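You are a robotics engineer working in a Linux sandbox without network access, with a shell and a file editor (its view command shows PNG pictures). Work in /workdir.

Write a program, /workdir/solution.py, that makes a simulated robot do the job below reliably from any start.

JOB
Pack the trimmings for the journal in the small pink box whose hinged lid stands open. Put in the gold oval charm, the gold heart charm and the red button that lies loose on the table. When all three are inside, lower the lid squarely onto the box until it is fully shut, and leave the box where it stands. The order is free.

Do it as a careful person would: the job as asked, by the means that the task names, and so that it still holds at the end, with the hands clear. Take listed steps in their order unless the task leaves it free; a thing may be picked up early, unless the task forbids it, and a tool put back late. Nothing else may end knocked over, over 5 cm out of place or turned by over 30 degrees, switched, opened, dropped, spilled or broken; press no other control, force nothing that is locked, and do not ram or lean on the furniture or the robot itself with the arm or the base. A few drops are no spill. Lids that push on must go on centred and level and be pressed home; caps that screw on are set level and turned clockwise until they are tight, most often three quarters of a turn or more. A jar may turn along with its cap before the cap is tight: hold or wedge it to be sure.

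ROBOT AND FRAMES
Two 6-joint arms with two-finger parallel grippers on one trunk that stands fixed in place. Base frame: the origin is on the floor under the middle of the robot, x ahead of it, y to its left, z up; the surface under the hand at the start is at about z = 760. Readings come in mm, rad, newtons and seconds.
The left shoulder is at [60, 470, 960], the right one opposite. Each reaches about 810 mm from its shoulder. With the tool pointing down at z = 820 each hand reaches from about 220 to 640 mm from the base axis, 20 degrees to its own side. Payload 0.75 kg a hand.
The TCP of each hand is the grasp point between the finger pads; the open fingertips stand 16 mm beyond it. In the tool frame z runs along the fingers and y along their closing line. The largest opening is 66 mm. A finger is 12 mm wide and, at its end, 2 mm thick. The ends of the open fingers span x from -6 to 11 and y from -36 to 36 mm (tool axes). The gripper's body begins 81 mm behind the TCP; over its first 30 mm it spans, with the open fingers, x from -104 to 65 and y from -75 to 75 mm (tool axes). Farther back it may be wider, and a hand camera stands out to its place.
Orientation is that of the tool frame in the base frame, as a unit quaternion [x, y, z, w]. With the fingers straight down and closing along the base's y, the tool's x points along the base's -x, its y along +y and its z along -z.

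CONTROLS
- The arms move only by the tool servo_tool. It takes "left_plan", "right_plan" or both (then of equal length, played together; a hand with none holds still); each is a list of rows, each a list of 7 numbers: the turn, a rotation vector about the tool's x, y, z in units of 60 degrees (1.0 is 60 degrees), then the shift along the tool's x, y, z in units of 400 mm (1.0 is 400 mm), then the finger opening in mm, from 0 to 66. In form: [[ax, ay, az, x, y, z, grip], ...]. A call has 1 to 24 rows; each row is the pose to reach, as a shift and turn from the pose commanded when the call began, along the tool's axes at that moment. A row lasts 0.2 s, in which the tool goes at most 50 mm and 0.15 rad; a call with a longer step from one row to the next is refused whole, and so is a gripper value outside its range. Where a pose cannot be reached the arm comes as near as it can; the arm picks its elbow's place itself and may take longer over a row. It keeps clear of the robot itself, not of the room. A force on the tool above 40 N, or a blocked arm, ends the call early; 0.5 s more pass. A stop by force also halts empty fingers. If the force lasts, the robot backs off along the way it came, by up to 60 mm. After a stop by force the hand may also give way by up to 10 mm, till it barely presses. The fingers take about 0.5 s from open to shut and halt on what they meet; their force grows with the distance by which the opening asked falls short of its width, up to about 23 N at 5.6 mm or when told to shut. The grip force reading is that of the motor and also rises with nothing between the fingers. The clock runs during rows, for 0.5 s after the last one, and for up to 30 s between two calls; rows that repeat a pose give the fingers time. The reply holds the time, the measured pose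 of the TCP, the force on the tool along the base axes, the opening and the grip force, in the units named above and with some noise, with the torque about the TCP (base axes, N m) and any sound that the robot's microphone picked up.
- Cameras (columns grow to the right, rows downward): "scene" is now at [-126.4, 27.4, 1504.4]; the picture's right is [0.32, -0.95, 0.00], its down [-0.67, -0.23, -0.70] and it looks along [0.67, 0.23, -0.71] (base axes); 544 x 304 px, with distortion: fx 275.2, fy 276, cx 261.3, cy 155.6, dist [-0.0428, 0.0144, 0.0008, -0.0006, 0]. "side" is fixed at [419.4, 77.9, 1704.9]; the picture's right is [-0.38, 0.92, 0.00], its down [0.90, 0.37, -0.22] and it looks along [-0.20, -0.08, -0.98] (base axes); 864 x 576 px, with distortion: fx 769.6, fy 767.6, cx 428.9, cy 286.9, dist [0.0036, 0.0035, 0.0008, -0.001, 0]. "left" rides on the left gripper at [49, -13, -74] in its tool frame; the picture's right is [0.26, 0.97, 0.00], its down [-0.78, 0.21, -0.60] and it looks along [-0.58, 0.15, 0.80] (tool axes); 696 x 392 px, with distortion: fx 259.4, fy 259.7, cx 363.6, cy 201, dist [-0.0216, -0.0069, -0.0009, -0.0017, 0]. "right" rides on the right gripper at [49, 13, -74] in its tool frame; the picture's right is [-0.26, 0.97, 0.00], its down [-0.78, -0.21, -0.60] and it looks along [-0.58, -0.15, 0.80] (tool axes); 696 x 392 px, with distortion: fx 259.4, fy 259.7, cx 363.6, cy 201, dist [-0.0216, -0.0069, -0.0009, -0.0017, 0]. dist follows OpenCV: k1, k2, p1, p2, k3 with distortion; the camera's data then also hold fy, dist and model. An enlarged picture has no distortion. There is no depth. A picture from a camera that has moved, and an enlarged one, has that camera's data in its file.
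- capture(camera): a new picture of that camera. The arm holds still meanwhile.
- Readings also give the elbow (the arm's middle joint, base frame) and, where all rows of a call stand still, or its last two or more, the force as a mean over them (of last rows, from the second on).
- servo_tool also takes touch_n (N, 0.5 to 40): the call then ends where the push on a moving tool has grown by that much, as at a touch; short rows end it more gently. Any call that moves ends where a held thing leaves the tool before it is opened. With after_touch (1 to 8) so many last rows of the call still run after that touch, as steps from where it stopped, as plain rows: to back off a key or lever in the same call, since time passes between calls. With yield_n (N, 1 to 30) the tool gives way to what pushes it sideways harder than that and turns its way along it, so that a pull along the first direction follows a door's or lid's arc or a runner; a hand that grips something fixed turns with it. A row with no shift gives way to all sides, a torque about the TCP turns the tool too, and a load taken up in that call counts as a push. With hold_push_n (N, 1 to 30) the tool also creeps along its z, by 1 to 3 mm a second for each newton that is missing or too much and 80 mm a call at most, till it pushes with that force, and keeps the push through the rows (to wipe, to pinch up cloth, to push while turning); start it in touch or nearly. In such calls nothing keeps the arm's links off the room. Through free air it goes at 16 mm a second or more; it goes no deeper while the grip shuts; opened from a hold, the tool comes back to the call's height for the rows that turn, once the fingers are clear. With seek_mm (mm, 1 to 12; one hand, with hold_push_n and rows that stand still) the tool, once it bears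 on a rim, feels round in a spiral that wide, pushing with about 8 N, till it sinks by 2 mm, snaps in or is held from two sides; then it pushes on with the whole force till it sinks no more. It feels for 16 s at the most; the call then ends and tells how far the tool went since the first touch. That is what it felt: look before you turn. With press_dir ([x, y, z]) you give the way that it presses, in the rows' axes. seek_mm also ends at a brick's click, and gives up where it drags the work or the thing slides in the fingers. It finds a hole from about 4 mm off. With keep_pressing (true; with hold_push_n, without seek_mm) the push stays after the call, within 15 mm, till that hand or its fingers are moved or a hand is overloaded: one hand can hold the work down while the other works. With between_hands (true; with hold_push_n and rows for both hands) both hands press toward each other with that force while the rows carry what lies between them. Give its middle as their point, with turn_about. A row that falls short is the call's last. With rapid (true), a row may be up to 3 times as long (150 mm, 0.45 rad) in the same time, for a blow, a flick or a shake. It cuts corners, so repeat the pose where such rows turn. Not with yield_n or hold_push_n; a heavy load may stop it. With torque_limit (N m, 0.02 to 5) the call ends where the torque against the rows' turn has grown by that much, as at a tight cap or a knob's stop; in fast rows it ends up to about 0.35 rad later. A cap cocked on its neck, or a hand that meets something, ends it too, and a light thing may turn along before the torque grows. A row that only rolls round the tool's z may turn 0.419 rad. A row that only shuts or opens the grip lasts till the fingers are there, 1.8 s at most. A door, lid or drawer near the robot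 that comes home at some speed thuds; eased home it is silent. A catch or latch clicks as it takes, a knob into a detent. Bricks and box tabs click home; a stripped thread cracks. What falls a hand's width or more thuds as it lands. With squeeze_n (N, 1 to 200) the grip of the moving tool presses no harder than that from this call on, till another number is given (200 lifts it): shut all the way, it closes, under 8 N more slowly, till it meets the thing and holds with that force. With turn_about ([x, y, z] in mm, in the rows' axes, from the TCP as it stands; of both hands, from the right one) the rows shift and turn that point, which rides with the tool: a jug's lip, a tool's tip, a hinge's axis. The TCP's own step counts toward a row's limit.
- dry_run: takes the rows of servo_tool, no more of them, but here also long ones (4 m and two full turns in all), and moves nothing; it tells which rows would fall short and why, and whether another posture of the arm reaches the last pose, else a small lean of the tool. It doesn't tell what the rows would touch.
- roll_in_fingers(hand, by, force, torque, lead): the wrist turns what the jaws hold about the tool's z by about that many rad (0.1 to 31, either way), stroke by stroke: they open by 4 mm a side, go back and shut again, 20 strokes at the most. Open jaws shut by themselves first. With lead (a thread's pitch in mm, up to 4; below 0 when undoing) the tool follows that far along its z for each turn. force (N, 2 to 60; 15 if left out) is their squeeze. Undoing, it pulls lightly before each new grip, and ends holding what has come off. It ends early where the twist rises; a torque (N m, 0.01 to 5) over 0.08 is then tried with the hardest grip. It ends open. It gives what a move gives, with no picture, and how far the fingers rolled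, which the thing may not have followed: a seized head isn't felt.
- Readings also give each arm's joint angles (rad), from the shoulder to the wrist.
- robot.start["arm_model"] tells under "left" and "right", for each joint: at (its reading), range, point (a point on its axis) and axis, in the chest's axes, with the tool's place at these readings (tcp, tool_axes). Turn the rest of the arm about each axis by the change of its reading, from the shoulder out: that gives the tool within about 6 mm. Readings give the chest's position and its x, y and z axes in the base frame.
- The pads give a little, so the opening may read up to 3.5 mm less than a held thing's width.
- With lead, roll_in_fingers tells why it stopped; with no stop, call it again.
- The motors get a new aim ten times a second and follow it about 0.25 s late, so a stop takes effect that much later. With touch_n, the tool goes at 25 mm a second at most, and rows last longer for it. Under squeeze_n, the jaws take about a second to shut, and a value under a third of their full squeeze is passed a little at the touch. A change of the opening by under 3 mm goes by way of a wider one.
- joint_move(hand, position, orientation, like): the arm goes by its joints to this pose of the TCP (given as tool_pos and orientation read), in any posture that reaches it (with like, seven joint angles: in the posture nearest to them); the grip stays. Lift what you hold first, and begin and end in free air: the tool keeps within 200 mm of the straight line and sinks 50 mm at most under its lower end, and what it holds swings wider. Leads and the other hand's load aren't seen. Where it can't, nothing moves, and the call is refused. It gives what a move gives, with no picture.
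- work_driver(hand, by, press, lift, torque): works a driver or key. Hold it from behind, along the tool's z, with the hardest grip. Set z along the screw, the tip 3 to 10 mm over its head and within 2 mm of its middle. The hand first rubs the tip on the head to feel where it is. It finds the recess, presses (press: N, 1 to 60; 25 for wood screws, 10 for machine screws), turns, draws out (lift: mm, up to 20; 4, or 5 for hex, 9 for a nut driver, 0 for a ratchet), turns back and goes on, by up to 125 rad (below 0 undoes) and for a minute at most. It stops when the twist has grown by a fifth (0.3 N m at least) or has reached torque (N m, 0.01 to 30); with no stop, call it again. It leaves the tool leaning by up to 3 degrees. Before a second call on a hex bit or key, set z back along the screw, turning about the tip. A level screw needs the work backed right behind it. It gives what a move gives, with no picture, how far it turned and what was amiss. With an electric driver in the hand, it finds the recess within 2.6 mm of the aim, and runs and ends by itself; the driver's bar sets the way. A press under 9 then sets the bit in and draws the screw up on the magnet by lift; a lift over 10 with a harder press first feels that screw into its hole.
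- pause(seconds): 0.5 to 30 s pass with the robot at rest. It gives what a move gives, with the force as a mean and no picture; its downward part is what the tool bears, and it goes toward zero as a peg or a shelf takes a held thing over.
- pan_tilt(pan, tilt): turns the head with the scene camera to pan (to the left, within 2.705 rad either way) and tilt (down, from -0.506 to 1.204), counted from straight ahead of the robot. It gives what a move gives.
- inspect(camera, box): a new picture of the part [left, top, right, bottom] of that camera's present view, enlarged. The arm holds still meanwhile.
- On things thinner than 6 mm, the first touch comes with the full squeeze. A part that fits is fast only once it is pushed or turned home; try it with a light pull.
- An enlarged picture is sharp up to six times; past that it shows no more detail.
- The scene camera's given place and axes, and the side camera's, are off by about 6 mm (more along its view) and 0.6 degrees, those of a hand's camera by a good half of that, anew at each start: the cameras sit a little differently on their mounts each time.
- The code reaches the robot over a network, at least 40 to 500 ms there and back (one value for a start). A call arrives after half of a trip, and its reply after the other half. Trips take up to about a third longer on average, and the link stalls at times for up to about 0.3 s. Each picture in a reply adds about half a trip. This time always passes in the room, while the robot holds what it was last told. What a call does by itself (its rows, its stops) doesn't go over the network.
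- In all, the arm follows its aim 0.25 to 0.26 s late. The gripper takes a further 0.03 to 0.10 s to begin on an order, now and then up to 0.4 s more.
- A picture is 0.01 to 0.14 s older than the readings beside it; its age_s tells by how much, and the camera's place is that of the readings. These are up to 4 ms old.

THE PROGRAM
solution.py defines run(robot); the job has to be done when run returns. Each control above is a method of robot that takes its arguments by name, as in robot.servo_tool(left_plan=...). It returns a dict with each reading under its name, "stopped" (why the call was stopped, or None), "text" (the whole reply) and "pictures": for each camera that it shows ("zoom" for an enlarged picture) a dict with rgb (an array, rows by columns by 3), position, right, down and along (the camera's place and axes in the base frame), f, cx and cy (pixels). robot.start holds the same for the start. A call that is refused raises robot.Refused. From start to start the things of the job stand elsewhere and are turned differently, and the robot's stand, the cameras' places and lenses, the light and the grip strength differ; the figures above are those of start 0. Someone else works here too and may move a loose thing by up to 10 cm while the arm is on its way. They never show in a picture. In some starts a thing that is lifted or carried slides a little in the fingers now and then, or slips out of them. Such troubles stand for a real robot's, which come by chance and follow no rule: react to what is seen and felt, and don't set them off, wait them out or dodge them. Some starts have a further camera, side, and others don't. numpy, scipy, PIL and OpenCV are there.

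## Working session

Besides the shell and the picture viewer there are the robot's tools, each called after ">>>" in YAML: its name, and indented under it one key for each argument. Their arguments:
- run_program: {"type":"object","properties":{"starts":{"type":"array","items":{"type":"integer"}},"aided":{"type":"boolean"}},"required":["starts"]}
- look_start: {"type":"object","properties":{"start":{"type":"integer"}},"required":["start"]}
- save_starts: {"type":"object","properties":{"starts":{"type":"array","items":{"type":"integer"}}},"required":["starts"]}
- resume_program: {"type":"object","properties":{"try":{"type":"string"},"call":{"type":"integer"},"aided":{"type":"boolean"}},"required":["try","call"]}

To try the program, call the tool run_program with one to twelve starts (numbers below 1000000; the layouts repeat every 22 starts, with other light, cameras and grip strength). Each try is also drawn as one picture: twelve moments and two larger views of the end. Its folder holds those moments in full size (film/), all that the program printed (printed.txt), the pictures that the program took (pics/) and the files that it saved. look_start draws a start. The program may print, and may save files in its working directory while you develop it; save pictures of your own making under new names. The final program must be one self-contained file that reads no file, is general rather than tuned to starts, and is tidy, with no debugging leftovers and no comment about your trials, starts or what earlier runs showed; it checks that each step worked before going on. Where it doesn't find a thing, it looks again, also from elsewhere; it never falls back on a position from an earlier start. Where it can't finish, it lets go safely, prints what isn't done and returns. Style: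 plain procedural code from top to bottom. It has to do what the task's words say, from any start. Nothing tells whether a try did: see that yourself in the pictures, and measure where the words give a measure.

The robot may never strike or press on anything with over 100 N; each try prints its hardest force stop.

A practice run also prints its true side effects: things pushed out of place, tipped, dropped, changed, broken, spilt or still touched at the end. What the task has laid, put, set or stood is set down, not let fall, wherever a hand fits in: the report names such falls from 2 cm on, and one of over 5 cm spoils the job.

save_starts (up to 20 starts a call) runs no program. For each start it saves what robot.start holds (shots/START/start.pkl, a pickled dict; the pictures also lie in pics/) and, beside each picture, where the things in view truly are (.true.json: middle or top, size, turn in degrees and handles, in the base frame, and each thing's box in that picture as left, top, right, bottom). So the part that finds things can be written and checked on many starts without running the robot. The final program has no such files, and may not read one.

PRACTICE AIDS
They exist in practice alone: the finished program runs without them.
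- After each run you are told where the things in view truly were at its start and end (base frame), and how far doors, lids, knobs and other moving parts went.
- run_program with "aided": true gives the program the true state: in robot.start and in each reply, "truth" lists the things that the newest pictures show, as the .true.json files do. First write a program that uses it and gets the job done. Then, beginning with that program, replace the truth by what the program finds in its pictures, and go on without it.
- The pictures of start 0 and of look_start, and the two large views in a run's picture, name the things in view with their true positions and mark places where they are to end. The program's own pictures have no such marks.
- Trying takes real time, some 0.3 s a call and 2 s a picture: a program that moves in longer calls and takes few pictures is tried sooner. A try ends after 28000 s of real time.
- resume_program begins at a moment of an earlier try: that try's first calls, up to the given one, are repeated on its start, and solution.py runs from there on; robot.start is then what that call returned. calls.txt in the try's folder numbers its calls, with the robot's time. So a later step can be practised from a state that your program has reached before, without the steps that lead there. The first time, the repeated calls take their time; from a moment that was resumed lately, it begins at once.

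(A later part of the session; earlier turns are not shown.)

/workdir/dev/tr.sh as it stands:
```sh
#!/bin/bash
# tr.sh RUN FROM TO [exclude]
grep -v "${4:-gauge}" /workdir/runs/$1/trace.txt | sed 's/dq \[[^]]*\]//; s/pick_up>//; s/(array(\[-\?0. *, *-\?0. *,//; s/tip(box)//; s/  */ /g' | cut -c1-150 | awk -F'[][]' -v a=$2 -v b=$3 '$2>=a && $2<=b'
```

>>> run_program:
  starts: [220,221,222,223,224,225,226,227,228,229,230,231]

```text
start 220: the program ran to its end; ended at 271 s after 154 calls; force stops 0; side effects: none; picture: runs/020_start220/film.png
truly, at the start (base frame, mm): oval charm middle [373.0, 187.0, 761.0], turned -171.0 degrees; box of brass charms middle [414.0, -7.0, 778.0], turned 68.0 degrees; heart charm middle [461.0, -194.0, 761.0], turned 48.0 degrees; button middle [404.0, -151.0, 762.0], turned 116.0 degrees; lid of the box of brass charms middle [359.0, 16.0, 842.0], turned to 105.0 degrees (shut 0.0, open 105.0); square acrylic block middle [552.0, -171.0, 770.0], turned -77.0 degrees; pink ledger card middle [615.0, 33.0, 763.0], turned -82.0 degrees; long lettering stamp middle [552.0, -171.0, 764.0], turned 103.0 degrees; scrap paper sheet middle [655.0, 72.0, 763.0], its own corners [[522.0, 219.0, 763.0], [565.0, -104.0, 763.0], [789.0, -74.0, 763.0], [746.0, 249.0, 763.0]], 100% lying open
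truly, at the end (base frame, mm): oval charm middle [404.0, -36.0, 765.0], turned 83.0 degrees; box of brass charms middle [411.0, -7.0, 778.0], turned 67.0 degrees; heart charm middle [414.0, 16.0, 765.0], turned -37.0 degrees; button middle [393.0, -5.0, 766.0], turned -156.0 degrees; lid of the box of brass charms middle [415.0, -8.0, 799.0], turned to -0.0 degrees (shut 0.0, open 105.0); white tag middle [540.0, -610.0, 760.0], turned -96.0 degrees; heat tool switch middle [660.0, -621.0, 820.0], slid to 0.0 (shut 0.0, open 12.0); heat tool cord middle [462.0, -796.0, 765.0]; heat tool middle [660.0, -608.0, 788.0], turned -90.0 degrees; kraft backing card middle [535.0, -750.0, 760.0], turned -86.0 degrees; ink pad lid middle [614.0, -278.0, 766.0], turned -4.0 degrees
truly, parts that move: lid of the box of brass charms turns from 0 (shut) to 105 (open) degrees: 105 at the start, -0 to 105 on the way, -0 at the end; heat tool switch slides from 0 (shut) to 12 (open) mm: 0 at the start, 0 to 0 on the way, 0 at the end
[154] The trimmings are in the box and its lid is shut.

start 221: the program ran to its end; ended at 468 s after 281 calls; force stops 1, the hardest at 40 N; side effects: none; picture: runs/020_start221/film.png
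truly, at the start (base frame, mm): oval charm middle [447.0, 158.0, 761.0], turned 104.0 degrees; box of brass charms middle [356.0, 90.0, 778.0], turned -66.0 degrees; heart charm middle [390.0, -152.0, 761.0], turned -109.0 degrees; button middle [361.0, -81.0, 762.0], turned -68.0 degrees; lid of the box of brass charms middle [410.0, 115.0, 842.0], turned to 105.0 degrees (shut 0.0, open 105.0); square acrylic block middle [552.0, -171.0, 770.0], turned -77.0 degrees; long lettering stamp middle [552.0, -171.0, 764.0], turned 103.0 degrees; pink ledger card middle [615.0, 33.0, 763.0], turned -82.0 degrees; black ink pad middle [659.0, -159.0, 771.0], turned -74.0 degrees; ink pad lid middle [614.0, -278.0, 766.0], turned -4.0 degrees; scrap paper sheet middle [655.0, 72.0, 763.0], its own corners [[522.0, 219.0, 763.0], [565.0, -104.0, 763.0], [789.0, -74.0, 763.0], [746.0, 249.0, 763.0]], 100% lying open
truly, at the end (base frame, mm): oval charm middle [319.0, 204.0, 765.0], turned 110.0 degrees; box of brass charms middle [310.0, 176.0, 778.0], turned -82.0 degrees; heart charm middle [327.0, 165.0, 765.0], turned -179.0 degrees; button middle [296.0, 178.0, 766.0], turned -7.0 degrees; lid of the box of brass charms middle [306.0, 176.0, 799.0], turned to -0.0 degrees (shut 0.0, open 105.0); white tag middle [540.0, -610.0, 760.0], turned -96.0 degrees; heat tool switch middle [660.0, -621.0, 820.0], slid to 0.0 (shut 0.0, open 12.0); ink pad lid middle [614.0, -278.0, 766.0], turned -4.0 degrees; heat tool middle [660.0, -608.0, 788.0], turned -90.0 degrees; heat tool cord middle [462.0, -796.0, 765.0]; kraft backing card middle [535.0, -750.0, 760.0], turned -86.0 degrees
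truly, parts that move: lid of the box of brass charms turns from 0 (shut) to 105 (open) degrees: 105 at the start, -0 to 105 on the way, -0 at the end; heat tool switch slides from 0 (shut) to 12 (open) mm: 0 at the start, 0 to 0 on the way, 0 at the end
[60] Setback: the box is not as it was seen before
[201] Setback: the left arm stopped short: stopped in row 3 (left hand): the force on the tool passed its limit at 40 N (the readings are from after the stop); the commanded pose is now the measured one
[281] The trimmings are in the box and its lid is shut.

start 222: the program ran to its end; ended at 363 s after 205 calls; force stops 0; side effects: none; picture: runs/020_start222/film.png
truly, at the start (base frame, mm): oval charm middle [451.0, 205.0, 761.0], turned 107.0 degrees; box of brass charms middle [375.0, -36.0, 778.0], turned -87.0 degrees; heart charm middle [455.0, -118.0, 761.0], turned -70.0 degrees; button middle [291.0, -9.0, 762.0], turned -30.0 degrees; lid of the box of brass charms middle [435.0, -33.0, 842.0], turned to 105.0 degrees (shut 0.0, open 105.0); square acrylic block middle [552.0, -171.0, 770.0], turned -77.0 degrees; long lettering stamp middle [552.0, -171.0, 764.0], turned 103.0 degrees; ink pad lid middle [614.0, -278.0, 766.0], turned -4.0 degrees; black ink pad middle [659.0, -159.0, 771.0], turned -74.0 degrees; pink ledger card middle [615.0, 33.0, 763.0], turned -82.0 degrees
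truly, at the end (base frame, mm): oval charm middle [387.0, -61.0, 765.0], turned 78.0 degrees; box of brass charms middle [378.0, -33.0, 778.0], turned -87.0 degrees; heart charm middle [386.0, -7.0, 765.0], turned -176.0 degrees; button middle [372.0, -40.0, 766.0], turned 154.0 degrees; lid of the box of brass charms middle [374.0, -33.0, 799.0], turned to -0.0 degrees (shut 0.0, open 105.0); white tag middle [540.0, -610.0, 760.0], turned -96.0 degrees; heat tool switch middle [660.0, -621.0, 820.0], slid to 0.0 (shut 0.0, open 12.0); ink pad lid middle [614.0, -278.0, 766.0], turned -4.0 degrees; heat tool middle [660.0, -608.0, 788.0], turned -90.0 degrees; heat tool cord middle [462.0, -796.0, 765.0]; kraft backing card middle [535.0, -750.0, 760.0], turned -86.0 degrees
truly, parts that move: lid of the box of brass charms turns from 0 (shut) to 105 (open) degrees: 105 at the start, -0 to 105 on the way, -0 at the end; heat tool switch slides from 0 (shut) to 12 (open) mm: 0 at the start, 0 to 0 on the way, 0 at the end
[21] Setback: the box is not as it was seen before
[88] Setback: the heart charm is not where it was seen
[205] The trimmings are in the box and its lid is shut.

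start 223: the program ran to its end; ended at 283 s after 193 calls; force stops 0; side effects: none; picture: runs/020_start223/film.png
truly, at the start (base frame, mm): oval charm middle [493.0, 152.0, 761.0], turned 49.0 degrees; box of brass charms middle [378.0, 55.0, 778.0], turned 23.0 degrees; heart charm middle [485.0, -69.0, 761.0], turned -137.0 degrees; button middle [405.0, -33.0, 762.0], turned -83.0 degrees; lid of the box of brass charms middle [354.0, 110.0, 842.0], turned to 105.0 degrees (shut 0.0, open 105.0); square acrylic block middle [602.0, -172.0, 770.0], turned -77.0 degrees; long lettering stamp middle [602.0, -172.0, 764.0], turned 103.0 degrees; ink pad lid middle [664.0, -278.0, 766.0], turned -4.0 degrees; black ink pad middle [709.0, -159.0, 771.0], turned -74.0 degrees; pink ledger card middle [666.0, 33.0, 763.0], turned -82.0 degrees; scrap paper sheet middle [706.0, 72.0, 763.0], its own corners [[572.0, 219.0, 763.0], [615.0, -104.0, 763.0], [839.0, -74.0, 763.0], [796.0, 249.0, 763.0]], 100% lying open; small monogram stamp middle [778.0, -199.0, 764.0], turned -106.0 degrees
truly, at the end (base frame, mm): oval charm middle [359.0, 45.0, 765.0], turned 21.0 degrees; box of brass charms middle [377.0, 57.0, 778.0], turned 23.0 degrees; heart charm middle [399.0, 69.0, 765.0], turned -37.0 degrees; button middle [372.0, 69.0, 766.0], turned -116.0 degrees; lid of the box of brass charms middle [379.0, 53.0, 799.0], turned to -0.0 degrees (shut 0.0, open 105.0); white tag middle [590.0, -610.0, 760.0], turned -96.0 degrees
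truly, parts that move: lid of the box of brass charms turns from 0 (shut) to 105 (open) degrees: 105 at the start, -0 to 105 on the way, -0 at the end
[193] The trimmings are in the box and its lid is shut.

start 224: the program ran to its end; ended at 518 s after 273 calls; force stops 0; side effects: none; picture: runs/020_start224/film.png
truly, at the start (base frame, mm): oval charm middle [504.0, 213.0, 761.0], turned -29.0 degrees; box of brass charms middle [446.0, 85.0, 778.0], turned 60.0 degrees; heart charm middle [413.0, -210.0, 761.0], turned 33.0 degrees; button middle [326.0, -175.0, 762.0], turned 20.0 degrees; lid of the box of brass charms middle [394.0, 115.0, 842.0], turned to 105.0 degrees (shut 0.0, open 105.0); pink ledger card middle [616.0, 33.0, 763.0], turned -82.0 degrees; scrap paper sheet middle [656.0, 72.0, 763.0], its own corners [[522.0, 219.0, 763.0], [565.0, -104.0, 763.0], [789.0, -74.0, 763.0], [746.0, 249.0, 763.0]], 100% lying open; square acrylic block middle [552.0, -172.0, 770.0], turned -77.0 degrees; long lettering stamp middle [552.0, -172.0, 764.0], turned 103.0 degrees
truly, at the end (base frame, mm): oval charm middle [436.0, 60.0, 765.0], turned -110.0 degrees; box of brass charms middle [443.0, 86.0, 778.0], turned 59.0 degrees; heart charm middle [457.0, 108.0, 765.0], turned -98.0 degrees; button middle [453.0, 78.0, 766.0], turned -109.0 degrees; lid of the box of brass charms middle [447.0, 84.0, 799.0], turned to -0.0 degrees (shut 0.0, open 105.0); white tag middle [540.0, -610.0, 760.0], turned -96.0 degrees; heat tool switch middle [660.0, -621.0, 820.0], slid to 0.0 (shut 0.0, open 12.0); ink pad lid middle [614.0, -278.0, 766.0], turned -4.0 degrees; heat tool middle [660.0, -608.0, 788.0], turned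 -90.0 degrees; kraft backing card middle [535.0, -750.0, 760.0], turned -86.0 degrees; heat tool cord middle [462.0, -796.0, 765.0]
truly, parts that move: lid of the box of brass charms turns from 0 (shut) to 105 (open) degrees: 105 at the start, -0 to 105 on the way, -0 at the end; heat tool switch slides from 0 (shut) to 12 (open) mm: 0 at the start, 0 to 0 on the way, 0 at the end
[101] Setback: the heart charm is not where it was seen
[273] The trimmings are in the box and its lid is shut.

start 225: the program ran to its end; ended at 260 s after 154 calls; force stops 0; side effects: none; picture: runs/020_start225/film.png
truly, at the start (base frame, mm): oval charm middle [504.0, 145.0, 761.0], turned 30.0 degrees; box of brass charms middle [398.0, 5.0, 778.0], turned 85.0 degrees; heart charm middle [472.0, -143.0, 761.0], turned -163.0 degrees; button middle [435.0, -168.0, 762.0], turned 111.0 degrees; lid of the box of brass charms middle [338.0, 10.0, 842.0], turned to 105.0 degrees (shut 0.0, open 105.0); square acrylic block middle [602.0, -222.0, 770.0], turned -77.0 degrees; long lettering stamp middle [602.0, -222.0, 764.0], turned 103.0 degrees; pink ledger card middle [665.0, -17.0, 763.0], turned -82.0 degrees
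truly, at the end (base frame, mm): oval charm middle [387.0, -22.0, 765.0], turned -71.0 degrees; box of brass charms middle [392.0, 5.0, 778.0], turned 83.0 degrees; heart charm middle [381.0, 35.0, 765.0], turned 152.0 degrees; button middle [401.0, 5.0, 766.0], turned 29.0 degrees; lid of the box of brass charms middle [396.0, 5.0, 799.0], turned to -0.0 degrees (shut 0.0, open 105.0); white tag middle [590.0, -660.0, 760.0], turned -96.0 degrees
truly, parts that move: lid of the box of brass charms turns from 0 (shut) to 105 (open) degrees: 105 at the start, -0 to 105 on the way, -0 at the end
[154] The trimmings are in the box and its lid is shut.

start 226: the program ran to its end; ended at 341 s after 189 calls; force stops 0; side effects: none; picture: runs/020_start226/film.png
truly, at the start (base frame, mm): oval charm middle [475.0, 146.0, 761.0], turned 84.0 degrees; box of brass charms middle [460.0, 5.0, 778.0], turned 81.0 degrees; heart charm middle [482.0, -187.0, 761.0], turned -149.0 degrees; button middle [465.0, -234.0, 762.0], turned 65.0 degrees; lid of the box of brass charms middle [401.0, 14.0, 842.0], turned to 105.0 degrees (shut 0.0, open 105.0); square acrylic block middle [602.0, -172.0, 770.0], turned -77.0 degrees; long lettering stamp middle [602.0, -172.0, 764.0], turned 103.0 degrees; ink pad lid middle [664.0, -278.0, 766.0], turned -4.0 degrees; black ink pad middle [709.0, -159.0, 771.0], turned -74.0 degrees
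truly, at the end (base frame, mm): oval charm middle [461.0, 35.0, 765.0], turned 63.0 degrees; box of brass charms middle [456.0, 5.0, 778.0], turned 80.0 degrees; heart charm middle [462.0, 32.0, 768.0], turned 151.0 degrees; button middle [441.0, 11.0, 766.0], turned 150.0 degrees; lid of the box of brass charms middle [460.0, 4.0, 799.0], turned to -0.0 degrees (shut 0.0, open 105.0); white tag middle [590.0, -610.0, 760.0], turned -96.0 degrees; heat tool cord middle [512.0, -796.0, 765.0]
truly, parts that move: lid of the box of brass charms turns from 0 (shut) to 105 (open) degrees: 105 at the start, -0 to 105 on the way, -0 at the end
[189] The trimmings are in the box and its lid is shut.

start 227: the program ran to its end; ended at 295 s after 171 calls; force stops 0; side effects: none; picture: runs/020_start227/film.png
truly, at the start (base frame, mm): oval charm middle [471.0, 14.0, 761.0], turned -103.0 degrees; box of brass charms middle [349.0, 73.0, 778.0], turned -23.0 degrees; heart charm middle [436.0, -87.0, 761.0], turned 38.0 degrees; button middle [384.0, -136.0, 762.0], turned 1.0 degrees; lid of the box of brass charms middle [372.0, 128.0, 842.0], turned to 105.0 degrees (shut 0.0, open 105.0); square acrylic block middle [552.0, -222.0, 770.0], turned -77.0 degrees; long lettering stamp middle [552.0, -222.0, 764.0], turned 103.0 degrees; pink ledger card middle [615.0, -17.0, 763.0], turned -82.0 degrees; black ink pad middle [659.0, -209.0, 771.0], turned -74.0 degrees; scrap paper sheet middle [656.0, 22.0, 763.0], its own corners [[522.0, 169.0, 763.0], [565.0, -154.0, 763.0], [789.0, -124.0, 763.0], [746.0, 199.0, 763.0]], 100% lying open; ink pad lid middle [614.0, -328.0, 766.0], turned -4.0 degrees
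truly, at the end (base frame, mm): oval charm middle [377.0, 72.0, 765.0], turned 143.0 degrees; box of brass charms middle [349.0, 75.0, 778.0], turned -24.0 degrees; heart charm middle [332.0, 102.0, 765.0], turned -100.0 degrees; button middle [349.0, 75.0, 766.0], turned -12.0 degrees; lid of the box of brass charms middle [347.0, 72.0, 799.0], turned to -0.0 degrees (shut 0.0, open 105.0); white tag middle [540.0, -660.0, 760.0], turned -96.0 degrees; ink pad lid middle [614.0, -328.0, 766.0], turned -4.0 degrees; square acrylic block middle [552.0, -222.0, 770.0], turned -77.0 degrees; long lettering stamp middle [552.0, -222.0, 764.0], turned 103.0 degrees; manila tag middle [535.0, 755.0, 760.0], turned -82.0 degrees; heat tool switch middle [660.0, -671.0, 820.0], slid to 0.0 (shut 0.0, open 12.0)
truly, parts that move: lid of the box of brass charms turns from 0 (shut) to 105 (open) degrees: 105 at the start, -0 to 105 on the way, -0 at the end; heat tool switch slides from 0 (shut) to 12 (open) mm: 0 at the start, 0 to 0 on the way, 0 at the end
[23] Setback: the oval charm is not where it was seen
[171] The trimmings are in the box and its lid is shut.

start 228: the program ran to its end; ended at 446 s after 291 calls; force stops 0; side effects: none; picture: runs/020_start228/film.png
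truly, at the start (base frame, mm): oval charm middle [340.0, 182.0, 761.0], turned 103.0 degrees; box of brass charms middle [398.0, 84.0, 778.0], turned -115.0 degrees; heart charm middle [354.0, -161.0, 761.0], turned 41.0 degrees; button middle [380.0, -25.0, 762.0], turned 65.0 degrees; lid of the box of brass charms middle [452.0, 59.0, 842.0], turned to 105.0 degrees (shut 0.0, open 105.0); square acrylic block middle [552.0, -171.0, 770.0], turned -77.0 degrees; long lettering stamp middle [552.0, -171.0, 764.0], turned 103.0 degrees
truly, at the end (base frame, mm): oval charm middle [421.0, 102.0, 765.0], turned 78.0 degrees; box of brass charms middle [401.0, 82.0, 778.0], turned -114.0 degrees; heart charm middle [399.0, 42.0, 765.0], turned -77.0 degrees; button middle [418.0, 73.0, 766.0], turned 132.0 degrees; lid of the box of brass charms middle [398.0, 84.0, 799.0], turned to -0.0 degrees (shut 0.0, open 105.0); white tag middle [540.0, -610.0, 760.0], turned -96.0 degrees; heat tool switch middle [660.0, -621.0, 820.0], slid to 0.0 (shut 0.0, open 12.0); ink pad lid middle [614.0, -278.0, 766.0], turned -4.0 degrees; heat tool middle [660.0, -608.0, 788.0], turned -90.0 degrees; kraft backing card middle [535.0, -750.0, 760.0], turned -86.0 degrees; heat tool cord middle [462.0, -796.0, 765.0]
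truly, parts that move: lid of the box of brass charms turns from 0 (shut) to 105 (open) degrees: 105 at the start, -0 to 105 on the way, -0 at the end; heat tool switch slides from 0 (shut) to 12 (open) mm: 0 at the start, 0 to 0 on the way, 0 at the end
[180] Setback: the fingers came down beside the heart charm
[291] The trimmings are in the box and its lid is shut.

start 229: the program ran to its end; ended at 536 s after 289 calls; force stops 0; side effects: none; picture: runs/020_start229/film.png
truly, at the start (base frame, mm): oval charm middle [377.0, 147.0, 761.0], turned 65.0 degrees; box of brass charms middle [449.0, -10.0, 778.0], turned 64.0 degrees; heart charm middle [396.0, -170.0, 761.0], turned -1.0 degrees; button middle [333.0, -112.0, 762.0], turned -39.0 degrees; lid of the box of brass charms middle [395.0, 16.0, 842.0], turned to 105.0 degrees (shut 0.0, open 105.0); square acrylic block middle [552.0, -272.0, 770.0], turned -77.0 degrees; long lettering stamp middle [552.0, -272.0, 764.0], turned 103.0 degrees; pink ledger card middle [615.0, -67.0, 763.0], turned -82.0 degrees
truly, at the end (base frame, mm): oval charm middle [451.0, 20.0, 765.0], turned 50.0 degrees; box of brass charms middle [446.0, -10.0, 778.0], turned 62.0 degrees; heart charm middle [458.0, 18.0, 768.0], turned -48.0 degrees; button middle [440.0, -3.0, 766.0], turned 0.0 degrees; lid of the box of brass charms middle [449.0, -12.0, 799.0], turned to -0.0 degrees (shut 0.0, open 105.0); manila tag middle [535.0, 705.0, 760.0], turned -82.0 degrees; white tag middle [540.0, -710.0, 760.0], turned -96.0 degrees; ink pad lid middle [614.0, -378.0, 766.0], turned -4.0 degrees; square acrylic block middle [552.0, -272.0, 770.0], turned -77.0 degrees; long lettering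 stamp middle [552.0, -272.0, 764.0], turned 103.0 degrees
truly, parts that move: lid of the box of brass charms turns from 0 (shut) to 105 (open) degrees: 105 at the start, -0 to 105 on the way, -0 at the end
[24] Setback: the oval charm is not where it was seen
[289] The trimmings are in the box and its lid is shut.

start 230: the program ran to its end; ended at 366 s after 193 calls; force stops 0; side effects: none; picture: runs/020_start230/film.png
truly, at the start (base frame, mm): oval charm middle [431.0, 214.0, 761.0], turned -136.0 degrees; box of brass charms middle [454.0, 22.0, 778.0], turned 100.0 degrees; heart charm middle [356.0, -50.0, 761.0], turned -153.0 degrees; button middle [268.0, -113.0, 762.0], turned -118.0 degrees; lid of the box of brass charms middle [395.0, 11.0, 842.0], turned to 105.0 degrees (shut 0.0, open 105.0); square acrylic block middle [552.0, -172.0, 770.0], turned -77.0 degrees; long lettering stamp middle [552.0, -172.0, 764.0], turned 103.0 degrees; ink pad lid middle [614.0, -278.0, 766.0], turned -4.0 degrees; black ink pad middle [659.0, -159.0, 771.0], turned -74.0 degrees; pink ledger card middle [616.0, 33.0, 763.0], turned -82.0 degrees; small monogram stamp middle [728.0, -199.0, 764.0], turned -106.0 degrees; grey pear stamp middle [740.0, -245.0, 765.0], turned -90.0 degrees; scrap paper sheet middle [656.0, 72.0, 763.0], its own corners [[522.0, 219.0, 763.0], [565.0, -104.0, 763.0], [789.0, -74.0, 763.0], [746.0, 249.0, 763.0]], 100% lying open
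truly, at the end (base frame, mm): oval charm middle [453.0, -7.0, 765.0], turned -67.0 degrees; box of brass charms middle [454.0, 22.0, 778.0], turned 101.0 degrees; heart charm middle [361.0, 66.0, 761.0], turned 74.0 degrees; button middle [310.0, -48.0, 762.0], turned -119.0 degrees; lid of the box of brass charms middle [416.0, 15.0, 844.0], turned to 80.0 degrees (shut 0.0, open 105.0); white tag middle [540.0, -610.0, 760.0], turned -96.0 degrees; heat tool switch middle [660.0, -621.0, 820.0], slid to 0.0 (shut 0.0, open 12.0); ink pad lid middle [614.0, -278.0, 766.0], turned -4.0 degrees; heat tool middle [660.0, -608.0, 788.0], turned -90.0 degrees
truly, parts that move: lid of the box of brass charms turns from 0 (shut) to 105 (open) degrees: 105 at the start, 80 to 105 on the way, 80 at the end; heat tool switch slides from 0 (shut) to 12 (open) mm: 0 at the start, 0 to 0 on the way, 0 at the end
[65] Setback: the fingers missed the heart charm
[139] Setback: the left arm stopped short: stopped in row 8 (left hand): the held thing left the tool; the commanded pose is now the measured one
[139] Setback: the heart charm slipped out of the fingers
[186] Setback: there is no room to set the button down
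[186] Setback: there is no room to set the button down
[186] Setback: there is no room to set the button down
[186] Setback: there is no room to set the button down
[186] Setback: there is no room to set the button down
[186] Setback: there is no room to set the button down
[186] Setback: there is no room to set the button down
[186] Setback: there is no room to set the button down
[186] Setback: there is no room to set the button down
[186] Setback: there is no room to set the button down
[186] Setback: there is no room to set the button down
[186] Setback: there is no room to set the button down
[193] Not done: the heart charm is not in the box, the button is not in the box, the lid is not shut

start 231: the program ran to its end; ended at 384 s after 204 calls; force stops 0; side effects: none; picture: runs/020_start231/film.png
truly, at the start (base frame, mm): oval charm middle [505.0, 191.0, 761.0], turned -93.0 degrees; box of brass charms middle [345.0, -72.0, 778.0], turned 77.0 degrees; heart charm middle [468.0, -128.0, 761.0], turned -155.0 degrees; button middle [457.0, -170.0, 762.0], turned -127.0 degrees; lid of the box of brass charms middle [287.0, -59.0, 842.0], turned to 105.0 degrees (shut 0.0, open 105.0); square acrylic block middle [552.0, -272.0, 770.0], turned -77.0 degrees; long lettering stamp middle [552.0, -272.0, 764.0], turned 103.0 degrees
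truly, at the end (base frame, mm): oval charm middle [329.0, -99.0, 765.0], turned 89.0 degrees; box of brass charms middle [342.0, -72.0, 778.0], turned 76.0 degrees; heart charm middle [341.0, -45.0, 765.0], turned -35.0 degrees; button middle [343.0, -69.0, 766.0], turned -79.0 degrees; lid of the box of brass charms middle [346.0, -73.0, 799.0], turned to -0.0 degrees (shut 0.0, open 105.0); square acrylic block middle [552.0, -272.0, 770.0], turned -77.0 degrees; ink pad lid middle [614.0, -378.0, 766.0], turned -4.0 degrees; long lettering stamp middle [552.0, -272.0, 764.0], turned 103.0 degrees; manila tag middle [535.0, 705.0, 760.0], turned -82.0 degrees; white tag middle [540.0, -710.0, 760.0], turned -96.0 degrees
truly, parts that move: lid of the box of brass charms turns from 0 (shut) to 105 (open) degrees: 105 at the start, -0 to 105 on the way, -0 at the end
[41] Setback: the box is not as it was seen before
[204] The trimmings are in the box and its lid is shut.
```

```bash
cd /workdir && dev/tr.sh 020_start230 0 12 | grep plan; dev/tr.sh 020_start230 30 193 "gauge\|touch_down" | cut -c1-125 | uniq | awk '!s[$0]++'
```

```text
[5] plan_drop left 4.1 32 [-27.1 7.4 12.1] 2.2s
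[5] plan_drop right 64.3 34 [-37. -18.8 11.3] 2.7s
[5] plan_pick left 0.0 0 37.0 {} litter 0
[5] plan_pick right inf 20 41.0 {} litter 0
[33] seen left oval [426. 206.] [27.8 17.4] m0.3;
[34] pinch_up l (0,) [192.7 -13.1 0.8] F [-10.2, 9.2, 2.1] g 17.0 21.2
[35] pinch_up>rise>glide l 2 [194.4 -12. 14.9] err [-1.4 1.4 -3.1] F [0.7, -0.9, -10.4] g 17.0 clr 70 
[35] plan_drop left 3.6 32 [-27.5 4.5 11.5] 1.0s
[35] plan_carry 15 0.1s
[36] put_down l 6 [114.8 -7.2 36.5] err [-2.9 -0.2 -0.2] F [-12.5, 10.1, 3.3] g 17.0 clr 41 
[37] put_down l 6 [34.4 -8. 50.2] err [-0.1 -0.4 0.5] F [-14.1, 10.8, 2.5] g 16.8 clr 15 
[38] put_down l 3 [-4.5 -7.2 51. ] err [-0. 0.7 -0.5] F [-15.5, 14.1, 3.0] g 16.8 clr 29 
[39] seen left
[40] put_down>glide l 4 [-14.7 -5. 36.1] err [ 2.7 -0.2 0.6] F [-16.1, 16.2, 4.8] g 16.8 clr 21 
[41] put_down>glide l 3 [-22.9 1.2 21.8] err [ 0.6 -0.8 0.3] F [-10.9, 11.4, 4.9] g 16.8 clr 16 
[42] put_down>glide l 2 [-27.6 4.4 12.2] err [-0.1 -0.6 -0.3] F [-16.9, 17.1, 4.4] g 16.8 clr 12 
[43] put_down l (26,) [-27.9 4.8 12.4] F [-17.5, 14.7, 4.8] g 25.8 0.1
[44] put_down>rise>glide l 5 [ 1.4 -14. 66.4] err [ 1.7 -2.6 -3.6] F [20.0, -16.2, -5.8] g 25.8 clr 34 
[45] put_down l (66,) [ 2.7 -12.9 65.8] F [8.6, -8.4, -7.0] g 65.7 0.0
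[46] seen left oval [444.6 -14.5] [27.9 18.6] m0.0;
[47] get_clear>rise>glide l 7 [ 50.3 -38.6 150.7] err [0.8 0.6 0.7] F [1.3, -2.1, -8.3] g 65.7 clr 93 
[47] plan_pick left 17.0 20 43.0 {} litter 0
[47] plan_pick right 16.0 20 43.0 {} litter 0
[48] locate>go_to_see>travel l 7 [ -0.1 88. 166.9] err [1.2 0.8 1.6] F [14.4, -20.3, 2.0] g 65.7 clr 31 
[49] seen left hear [350. -59.9] [25.7 20.4] m0.1;
[49] plan_pick left 15.5 20 43.0 {} litter 0
[49] plan_slide 17.8 29 [-25. 43.3 0. ] 3.0s
[50] travel l 8 [-48. 162.8 152.2] err [-1.4 -1.4 2.2] F [0.0, 0.7, 2.8] g 42.8 clr 84 
[51] travel>glide l 6 [-51.7 133.9 73.6] err [-0.9 -0.2 2. ] F [0.5, -2.5, 4.6] g 42.8 clr 46 
[52] seen left hear [348.4 -60.4] [26.2 21. ] m0.3;
[53] glide l 6 [-53. 119. 29.3] err [ 0. 0.8 -0.2] F [-7.7, 15.4, 3.6] g 42.8 clr 32 
[54] seen left hear [347.7 -60.8] [25.3 19.5] m0.3;
[55] pinch_up>home_in>glide l 3 [-53.5 112.5 7.8] err [ 0.2 1.1 -1.8] F [-8.1, 19.8, 4.6] g 42.8 clr 16 
[56] seen left hear [347.7 -60.6] [25.7 19.8] m0.2;
[57] pinch_up>home_in>glide l 1 [-55.4 111.3 4. ] err [-0.1 -0.6 -0.6] F [2.0, -5.9, 3.7] g 42.8 clr 12 
[64] seen left hear [347.6 -60.8] [25.7 19.9] m0.1;
[65] pinch_up l (0,) [-54.8 110.6 3.6] F [-8.6, 23.0, 3.8] g 0.0 15.1
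[65] PRINT Setback: the fingers missed the heart charm
[66] get_clear l (19,) [-54.4 110.3 3.3] F [3.0, -14.5, 8.0] g 17.4 0.0
[67] get_clear>rise>glide l 11 [-45.9 165.4 150.2] err [-2. -0.3 0.2] F [1.3, -1.5, -8.2] g 18.9 clr 89 
[67] plan_pick left 24.9 20 43.0 {} litter 0
[67] plan_pick right 20.1 20 42.0 {} litter 0
[68] locate>go_to_see>travel l 16 [-14.5 103.5 164.2] err [-0.5 -0.2 -1.3] F [9.0, -15.0, -2.2] g 65.7 clr 35 
[69] seen left butt [ 259. -120.7] [22.1 21. ] m0.2; hear [396.8 -53.4] [25. 18.9] m0.3; oval [446.5 -17.8] [30. 20.3] m1.7;
[69] plan_pick left inf 20 41.0 {} litter 7
[69] plan_pick right inf 20 41.0 {} litter 7
[71] locate>go_to_see>travel l 24 [ -4.3 97.1 164.3] err [-0.4 -0.7 -0.5] F [10.9, -18.3, -0.4] g 65.7 clr 47 
[72] seen left hear [394.2 -52.4] [26.5 20.7] m0.3;
[72] plan_pick left inf 20 43.0 {} litter 4
[72] plan_slide 39.5 36 [-50. 0. 0.] 2.5s
[72] plan_slide 21.3 36 [-25. -43.3 0. ] 1.4s
[72] plan_slide 5.5 29 [-73.6 42.5 0. ] 1.5s
[72] plan_drop left 19.9 28 [-10.3 -3.1 14.7] 1.9s
[72] plan_drop right 63.9 26 [-42.9 4.1 9.9] 2.5s
[72] tipping_cost 39.5 7.3s
[72] plan_lid left 2.9 [ 0. 25. 30. 0. 18.]
[72] plan_lid right 8.8 [ 0. 15. -40. 180. -36.]
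[73] tip_lid>lead_lid_down>travel l 5 [ 46.4 69.1 162.8] err [ 0. -0.4 -0.7] F [13.3, -13.5, -1.1] g 35.7 clr 36 
[74] seen left butt [ 256.4 -119.3] [22. 20.9] m0.1; oval [443.2 -17.1] [28.8 19.4] m0.4;
[75] tip_lid>lead_lid_down>glide l 4 [ 32.8 71.8 138.1] err [-2.3 0.6 0.8] F [-8.3, 10.4, 1.9] g 35.7 clr 18 
[76] seen left butt [ 256.6 -119.2] [22.3 20.6] m0.1; oval [443.3 -17.3] [28.6 19.3] m0.3;
[77] tip_lid>lead_lid_down>glide l 4 [ 17.4 69.2 111.9] err [ 0.7 -0.5 -1.3] F [-8.7, 11.9, 2.5] g 35.7 clr 13 
[78] seen left butt [ 257.1 -118.7] [22.1 21.2] m0.1; oval [443.8 -17.5] [28.4 18.9] m0.1;
[79] tip_lid>lead_lid_down l 4 [ 18.6 48.6 118.4] err [-0.5 0.2 1.7] F [-11.4, 9.6, 1.3] g 15.5 clr 6 
[80] tip_lid>lead_lid_down l 3 [ 17.1 30.7 114.8] err [ 0.8 -1.1 -0.4] F [-15.0, 11.6, 0.8] g 15.5 clr 23 
[81] tip_lid>view_box>go_to_see>travel>rise>glide l 3 [ 37.1 21.3 148. ] err [ 0.6 -1. -2. ] F [15.0, -13.2, -3.2] g 15.5 clr
[83] tip_lid>view_box>go_to_see>travel l 21 [ 29.2 61.3 169.4] err [ 1. -0.2 3. ] F [-0.4, 1.0, -8.3] g 65.9 clr 50 
[84] seen left butt [ 259.5 -118.8] [22.2 21. ] m0.1; hear [397. -52.4] [26.4 21.1] m0.4;
[84] plan_drop left 12.8 39 [-23.6 10. 16.1] 1.5s
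[84] plan_drop right 63.9 26 [-39.8 3.5 9.6] 2.0s
[84] plan_pick left inf 20 43.0 {} litter 3
[84] plan_pick right 26.7 20 43.0 {} litter 3
[85] locate>go_to_see>travel l 4 [ -7. 98.3 165.8] err [-0.3 0.6 0.2] F [10.3, -20.5, -0.1] g 65.9 clr 51 
[86] seen left butt [ 258.7 -120.9] [22.1 21.2] m0.2; hear [396.6 -53.6] [25.3 19.1] m0.2;
[86] plan_pick left inf 20 41.0 {} litter 3
[86] plan_slide 22.4 36 [-42.5 73.6 0. ] 1.4s
[88] travel l 19 [-20.1 160.9 150.3] err [-0.4 1.2 0.3] F [-0.3, -0.2, 4.6] g 42.0 clr 92 
[89] travel>glide l 7 [-40.5 108.3 73.7] err [ 0.1 -0.8 1.3] F [-6.3, 15.8, 4.0] g 42.0 clr 53 
[90] seen left hear [395.2 -52.2] [27.7 19.4] m1.3;
[91] glide l 7 [-47. 81.8 30.4] err [ 0.2 -0.1 0. ] F [-7.3, 16.2, 5.1] g 42.0 clr 29 
[92] seen left hear [394.8 -52.4] [28.2 20.2] m1.9;
[93] slide_out l (4,) [-47.4 81.3 30.8] F [-6.7, 15.6, 5.1] g 4.0 0.1
[94] slide_out>home_in>glide l 3 [-53.4 68.7 14.6] err [-0.4 0.7 0.2] F [-8.1, 17.8, 4.5] g 4.0 clr 19 
[95] slide_out>home_in>glide l 1 [-57.2 65.3 8.6] err [-0.6 -1.8 0.2] F [-7.5, 16.8, 6.0] g 4.0 clr 17 
[105] slide_out l 4 [-43.7 71.5 8. ] err [-1.3 -1.2 3. ] F [7.3, -19.0, -6.7] g 4.0 clr 18 
[106] slide_out l 4 [-26.7 77.6 5.5] err [-0.8 -1.9 0.4] F [7.4, -18.2, -7.3] g 3.6 clr 16 
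[107] slide_out l 4 [-7.5 83.8 5.4] err [-0.7 -0.4 0.4] F [7.1, -17.1, -6.7] g 3.6 clr 15 
[108] slide_out l 4 [ 7.4 90.1 5.4] err [-0. -3.2 0.4] F [7.5, -15.6, -6.2] g 3.6 clr 16 
[109] slide_out l 2 [19.5 94.1 5.3] err [-1.3 -0.1 0.3] F [7.6, -15.7, -6.1] g 3.6 clr 16 
[110] slide_out>rise>glide l 3 [ 31.5 117.7 31.8] err [-1. 3.5 -8.2] F [5.3, -14.4, -9.2] g 4.0 clr 14 
[111] slide_out>rise>glide l 1 [ 27.1 118.5 42.2] err [-1.1 -1. 2.2] F [0.5, -0.2, -9.4] g 4.0 clr 19 
[111] plan_pick left 7.4 15 43.0 {} litter 0
[111] plan_pick right 7.4 15 43.0 {} litter 0
[112] locate>go_to_see>travel>rise>glide l 9 [ 50.9 188.7 151.4] err [ 1.2 -1.7 1.4] F [1.8, -1.0, -8.2] g 4.0 clr 84 
[113] locate>go_to_see>travel l 11 [ 66.4 83.9 166.3] err [-1.1 -1.7 1.3] F [-10.8, 11.3, -1.5] g 65.9 clr 61 
[114] seen left hear [389.3 -39.5] [26.5 21.2] m0.5;
[114] plan_pick left 23.7 20 43.0 {} litter 3
[114] plan_pick right 19.1 20 43.0 {} litter 3
[116] locate>go_to_see>travel l 19 [ 7.3 104.5 165.4] err [ 0.2 -1.4 0.6] F [-3.0, 6.7, 1.9] g 65.9 clr 73 
[117] seen left butt [ 257.1 -122.3] [22. 20.8] m0.0; hear [389.2 -42.9] [26.3 20.9] m0.4;
[117] plan_pick left 20.7 20 44.0 {} litter 0
[117] plan_slide 50.2 28 [ 0. 50. 0.] 1.4s
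[119] travel l 24 [-45. 120.1 150.3] err [ 0.1 -1. 0.3] F [-10.0, 29.1, -4.7] g 44.1 clr 86 
[120] travel>glide l 6 [-44.6 92.7 74. ] err [-1.1 -1. 2.4] F [0.1, -3.4, 5.7] g 44.1 clr 45 
[121] seen left hear [388.6 -40.3] [26.4 20.7] m0.3;
[122] glide l 6 [-41.7 75.9 27.7] err [ 0.3 0.3 -1.8] F [0.3, -3.8, 3.8] g 44.1 clr 22 
[123] seen left hear [388. -40.7] [25.4 19.5] m0.4;
[124] pinch_up>home_in>glide l 3 [-44. 69.2 12.8] err [ 0.9 -2. 3.2] F [-11.8, 21.7, 4.5] g 44.1 clr 15 
[125] seen left hear [388.3 -40.5] [26. 19.9] m0.5;
[126] pinch_up>home_in>glide l 2 [-45.2 67.3 7.5] err [ 1.2 -3.3 3. ] F [0.4, -1.7, 5.0] g 44.1 clr 13 
[127] pinch_up>home_in>glide l 1 [-40.6 67.7 3.2] err [ 0.1 1.2 -1.3] F [-11.5, 22.9, 4.1] g 44.1 clr 9 
[135] seen left hear [388.3 -40.5] [27.1 20. ] m1.1;
[136] pinch_up l (0,) [-40.2 67.7 3.1] F [-3.1, 6.4, 3.3] g 22.9 21.0
[137] pinch_up>rise>glide l 2 [-37.9 74.6 14.2] err [-2. 2.2 -3.8] F [11.4, -23.5, -6.5] g 22.9 clr 20 
[137] plan_drop left 21.9 17 [ 12.8 -10. 17.1] 2.1s
[137] plan_carry 34 0.6s
[138] put_down l 6 [27.3 89.7 40.6] err [ 1.1 -3.9 -0.3] F [8.6, -21.1, -5.7] g 22.9 clr 29 
[139] TEXT stopped in row 8 (left hand): the held thing left the tool; the commanded pose is now the measured one None t: 255
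[139] PRINT Setback: the left arm stopped short: stopped in row 8 (left hand): the held thing left the tool; the commanded po
[139] PRINT Setback: the heart charm slipped out of the fingers
[140] get_clear l (19,) [ 98.5 106.4 29.8] F [-2.0, 6.0, -0.3] g 18.9 0.0
[141] get_clear>rise>glide l 9 [ 95.5 145.9 151.4] err [ 1. -1.6 1.4] F [2.0, -0.9, -8.5] g 18.9 clr 105 
[141] plan_pick left 14.0 20 40.0 {} litter 0
[141] plan_pick right 2.0 0 41.0 {} litter 0
[142] locate>go_to_see>travel l 17 [-58.4 204.3 168. ] err [-0.2 0.2 3. ] F [-7.7, 21.5, -3.6] g 65.7 clr 95 
[143] seen left butt [ 257.1 -122.2] [21.7 20.8] m0.0;
[143] plan_pick left 13.1 20 40.0 {} litter 0
[143] plan_slide 10.5 22 [42.5 73.6 0. ] 0.3s
[144] travel l 2 [-50.4 184.3 149.7] err [-0.3 -1.5 -0.3] F [10.6, -22.9, -0.1] g 41.8 clr 92 
[145] travel>glide l 6 [-79.3 199.7 77.1] err [-0.4 -2.2 6.1] F [-7.7, 19.1, 3.7] g 41.8 clr 48 
[146] seen left butt [ 257.3 -121.9] [22.4 21.6] m0.3;
[147] glide l 7 [-91. 207. 28.7] err [ 0.3 1.2 -0.2] F [-7.7, 19.4, 3.8] g 41.8 clr 25 
[148] seen left butt [ 257.1 -121.8] [23.2 21.8] m0.9;
[149] slide_out l (4,) [-92.4 208.2 28.8] F [-8.5, 17.9, 3.6] g 3.6 0.0
[150] slide_out>home_in>glide l 3 [-98.6 211.1 12.5] err [ 1.5 2.9 -0.5] F [-9.2, 21.9, 3.6] g 3.6 clr 15 
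[151] slide_out>home_in>glide l 1 [-101.9 212.3 13.4] err [ 0.8 -0.5 0.5] F [0.5, 0.1, 4.9] g 3.6 clr 14 
[152] slide_out>home_in>glide l 1 [-102.9 214.7 8.3] err [-0.6 0.3 1.4] F [-7.4, 20.4, 6.5] g 3.6 clr 11 
[159] slide_out l 4 [-89.7 203.2 7.9] err [-0.6 0.1 2.9] F [8.8, -21.5, -6.4] g 3.6 clr 20 
[160] slide_out l 4 [-76.9 192.4 7.7] err [-1.5 -1.9 2.8] F [9.1, -21.6, -4.9] g 3.4 clr 29 
[161] slide_out l 4 [-61.9 178.1 7.6] err [ 0.7 -1.2 2.7] F [8.9, -20.0, -3.0] g 3.1 clr 40 
[162] slide_out l 4 [-49.2 167.8 7.3] err [-0.7 -3.3 2.4] F [6.4, -17.6, -3.2] g 3.1 clr 42 
[163] slide_out l 2 [-39.5 160.2 6.9] err [ 0.5 -0.6 2. ] F [7.5, -17.7, -0.8] g 2.9 clr 35 
[164] slide_out>rise>glide l 3 [-24.2 152.1 28.5] err [ 1.3 3.3 -11.5] F [8.8, -16.3, -7.5] g 3.6 clr 30 
[165] slide_out>rise>glide l 1 [-25.9 154.2 38.8] err [-0.5 1.3 -1.2] F [11.2, -17.2, -6.7] g 3.6 clr 35 
[165] plan_pick left 1.3 0 41.0 {} litter 0
[165] plan_pick right 0.2 0 42.0 {} litter 0
[166] locate>go_to_see>travel>rise>glide l 9 [ 13.1 132.7 153.9] err [ 1.1 -1.8 3.9] F [3.1, -4.9, -7.0] g 3.6 clr 88 
[167] locate>go_to_see>travel l 6 [ 8.8 149.5 165. ] err [0.1 0.4 0.3] F [5.9, -9.2, -2.9] g 65.9 clr 92 
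[168] seen left butt [297.7 -51. ] [21.2 20.4] m0.1; hear [355.4 55.8] [24.9 19.4] m0.2;
[168] plan_pick left 1.5 0 40.0 {} litter 0
[169] travel l 8 [-39.9 157.5 154.2] err [ 0.2 -1.7 4.2] F [-11.3, 27.2, -5.0] g 39.9 clr 114 
[170] travel>glide l 6 [-42. 158.3 75.3] err [-0.1 -3.9 5.3] F [0.5, -3.3, 4.6] g 39.9 clr 66 
[171] seen left butt [298.4 -50.8] [21.5 20.5] m0.0;
[172] glide l 6 [-37.4 157.8 27.1] err [-1. 0.8 -0.9] F [-1.4, 3.5, 3.8] g 39.9 clr 52 
[173] seen left butt [299.1 -50.7] [21.3 19.7] m0.5;
[174] pinch_up>home_in>glide l 3 [-37.1 156.7 4.3] err [-0. 1.2 -3.7] F [2.8, -7.6, 3.2] g 39.9 clr 30 
[175] seen left butt [298.3 -50.6] [23.2 22.8] m2.5;
[176] pinch_up>home_in>glide l 1 [-37.6 156.4 4. ] err [0.6 0.5 1. ] F [-5.7, 11.3, 3.4] g 39.9 clr 29 
[184] seen left butt [298.2 -50.6] [23.3 22.7] m2.5;
[185] pinch_up l (0,) [-38.1 156.2 1.6] F [-9.1, 18.2, 3.5] g 20.6 21.7
[186] pinch_up>rise>glide l 2 [-41. 154.9 19.3] err [ 1.7 -2.6 1.3] F [1.0, -2.0, -8.4] g 20.6 clr 44 
[186] plan_drop left 63.3 17 [43.8 -4.1 8. ] 2.0s
[186] PRINT Setback: there is no room to set the button down
[186] plan_drop left 63.3 17 [43.8 -4.1 8. ] 1.9s
[186] plan_drop left 63.3 17 [43.8 -4.1 8. ] 2.6s
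[186] plan_drop left 63.3 17 [43.8 -4.1 8. ] 2.1s
[187] get_clear>glide l 3 [-44.6 154.6 7.3] err [ 0.8 -3.5 4. ] F [-1.7, 0.9, 5.1] g 20.6 clr 32 
[188] get_clear l (29.6,) [-44.2 154. 6.9] F [-2.5, 6.0, 4.4] g 29.6 0.1
[189] get_clear>rise>glide l 10 [-44.6 152.7 156.6] err [ 2.1 -2. 6.6] F [-12.1, 28.1, -5.0] g 29.6 clr 111 
[190] park>rise>glide l 1 [-44.4 152.8 168.5] err [ 0. -0.1 -1.5] F [-10.7, 26.4, -4.2] g 29.6 clr 115 
[193] park l 21 [492.2 42.1 261.2] err [ 1.6 -3. -4.1] F [13.2, -0.1, 4.1] g 29.6 clr 217 
[193] PRINT Not done: the heart charm is not in the box, the button is not in the box, the lid is not shut
```

```bash
cd /workdir && dev/tr.sh 020_start221 194 204 | cut -c1-150
```

```text
[194] pinch_up>touch_down l -1.5]),) [221.2 70.5 1.6] F [-5.5, 8.0, 5.8] g 41.0 0.2
[195] pinch_up>touch_down l -1.5]),) [221.3 70.5 1.6] F [-15.0, 20.6, 6.9] g 40.7 0.0
[196] pinch_up>touch_down l -1.5]),) [221.4 70.6 1.5] F [4.2, -4.2, 9.9] g 40.7 0.1
[197] pinch_up>touch_down l 3.]),) [221.3 70.5 1.6] F [-18.3, 25.8, 4.3] g 40.7 0.1
[198] seen left hear [405.3 -27.9] [25.4 20.3] m0.3;
[199] pinch_up l (0,) [221.6 70.9 1.6] F [-20.0, 26.3, 4.4] g 21.6 29.2
[200] pinch_up>rise>glide l 2 [221.2 73. 12.2] err [ 1.1 -2. -5.8] F [6.3, -9.1, -7.6] g 21.6 clr 43 
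[201] TEXT stopped in row 3 (left hand): the force on the tool passed its limit at 40 N (the readings are from after the stop); the commanded pose is 
[201] PRINT Setback: the left arm stopped short: stopped in row 3 (left hand): the force on the tool passed its limit at 40 N (the readings are from a
[201] plan_drop left 6.7 15 [12.8 12.1 9.5] 1.3s
[201] plan_carry 16 0.4s
[202] put_down l 6 [142.7 46.7 26.2] err [ 0.3 -0.8 3.7] F [14.9, -19.1, -6.0] g 21.6 clr 11 
[203] put_down l 6 [63.9 20.4 48.2] err [ 0.8 -0.3 -0.7] F [8.3, -11.5, -7.6] g 21.6 clr 11 
[204] put_down l 4 [13.1 2.9 48.2] err [ 1.3 -1.8 -1.3] F [8.2, -14.8, -6.0] g 21.6 clr 32 
```

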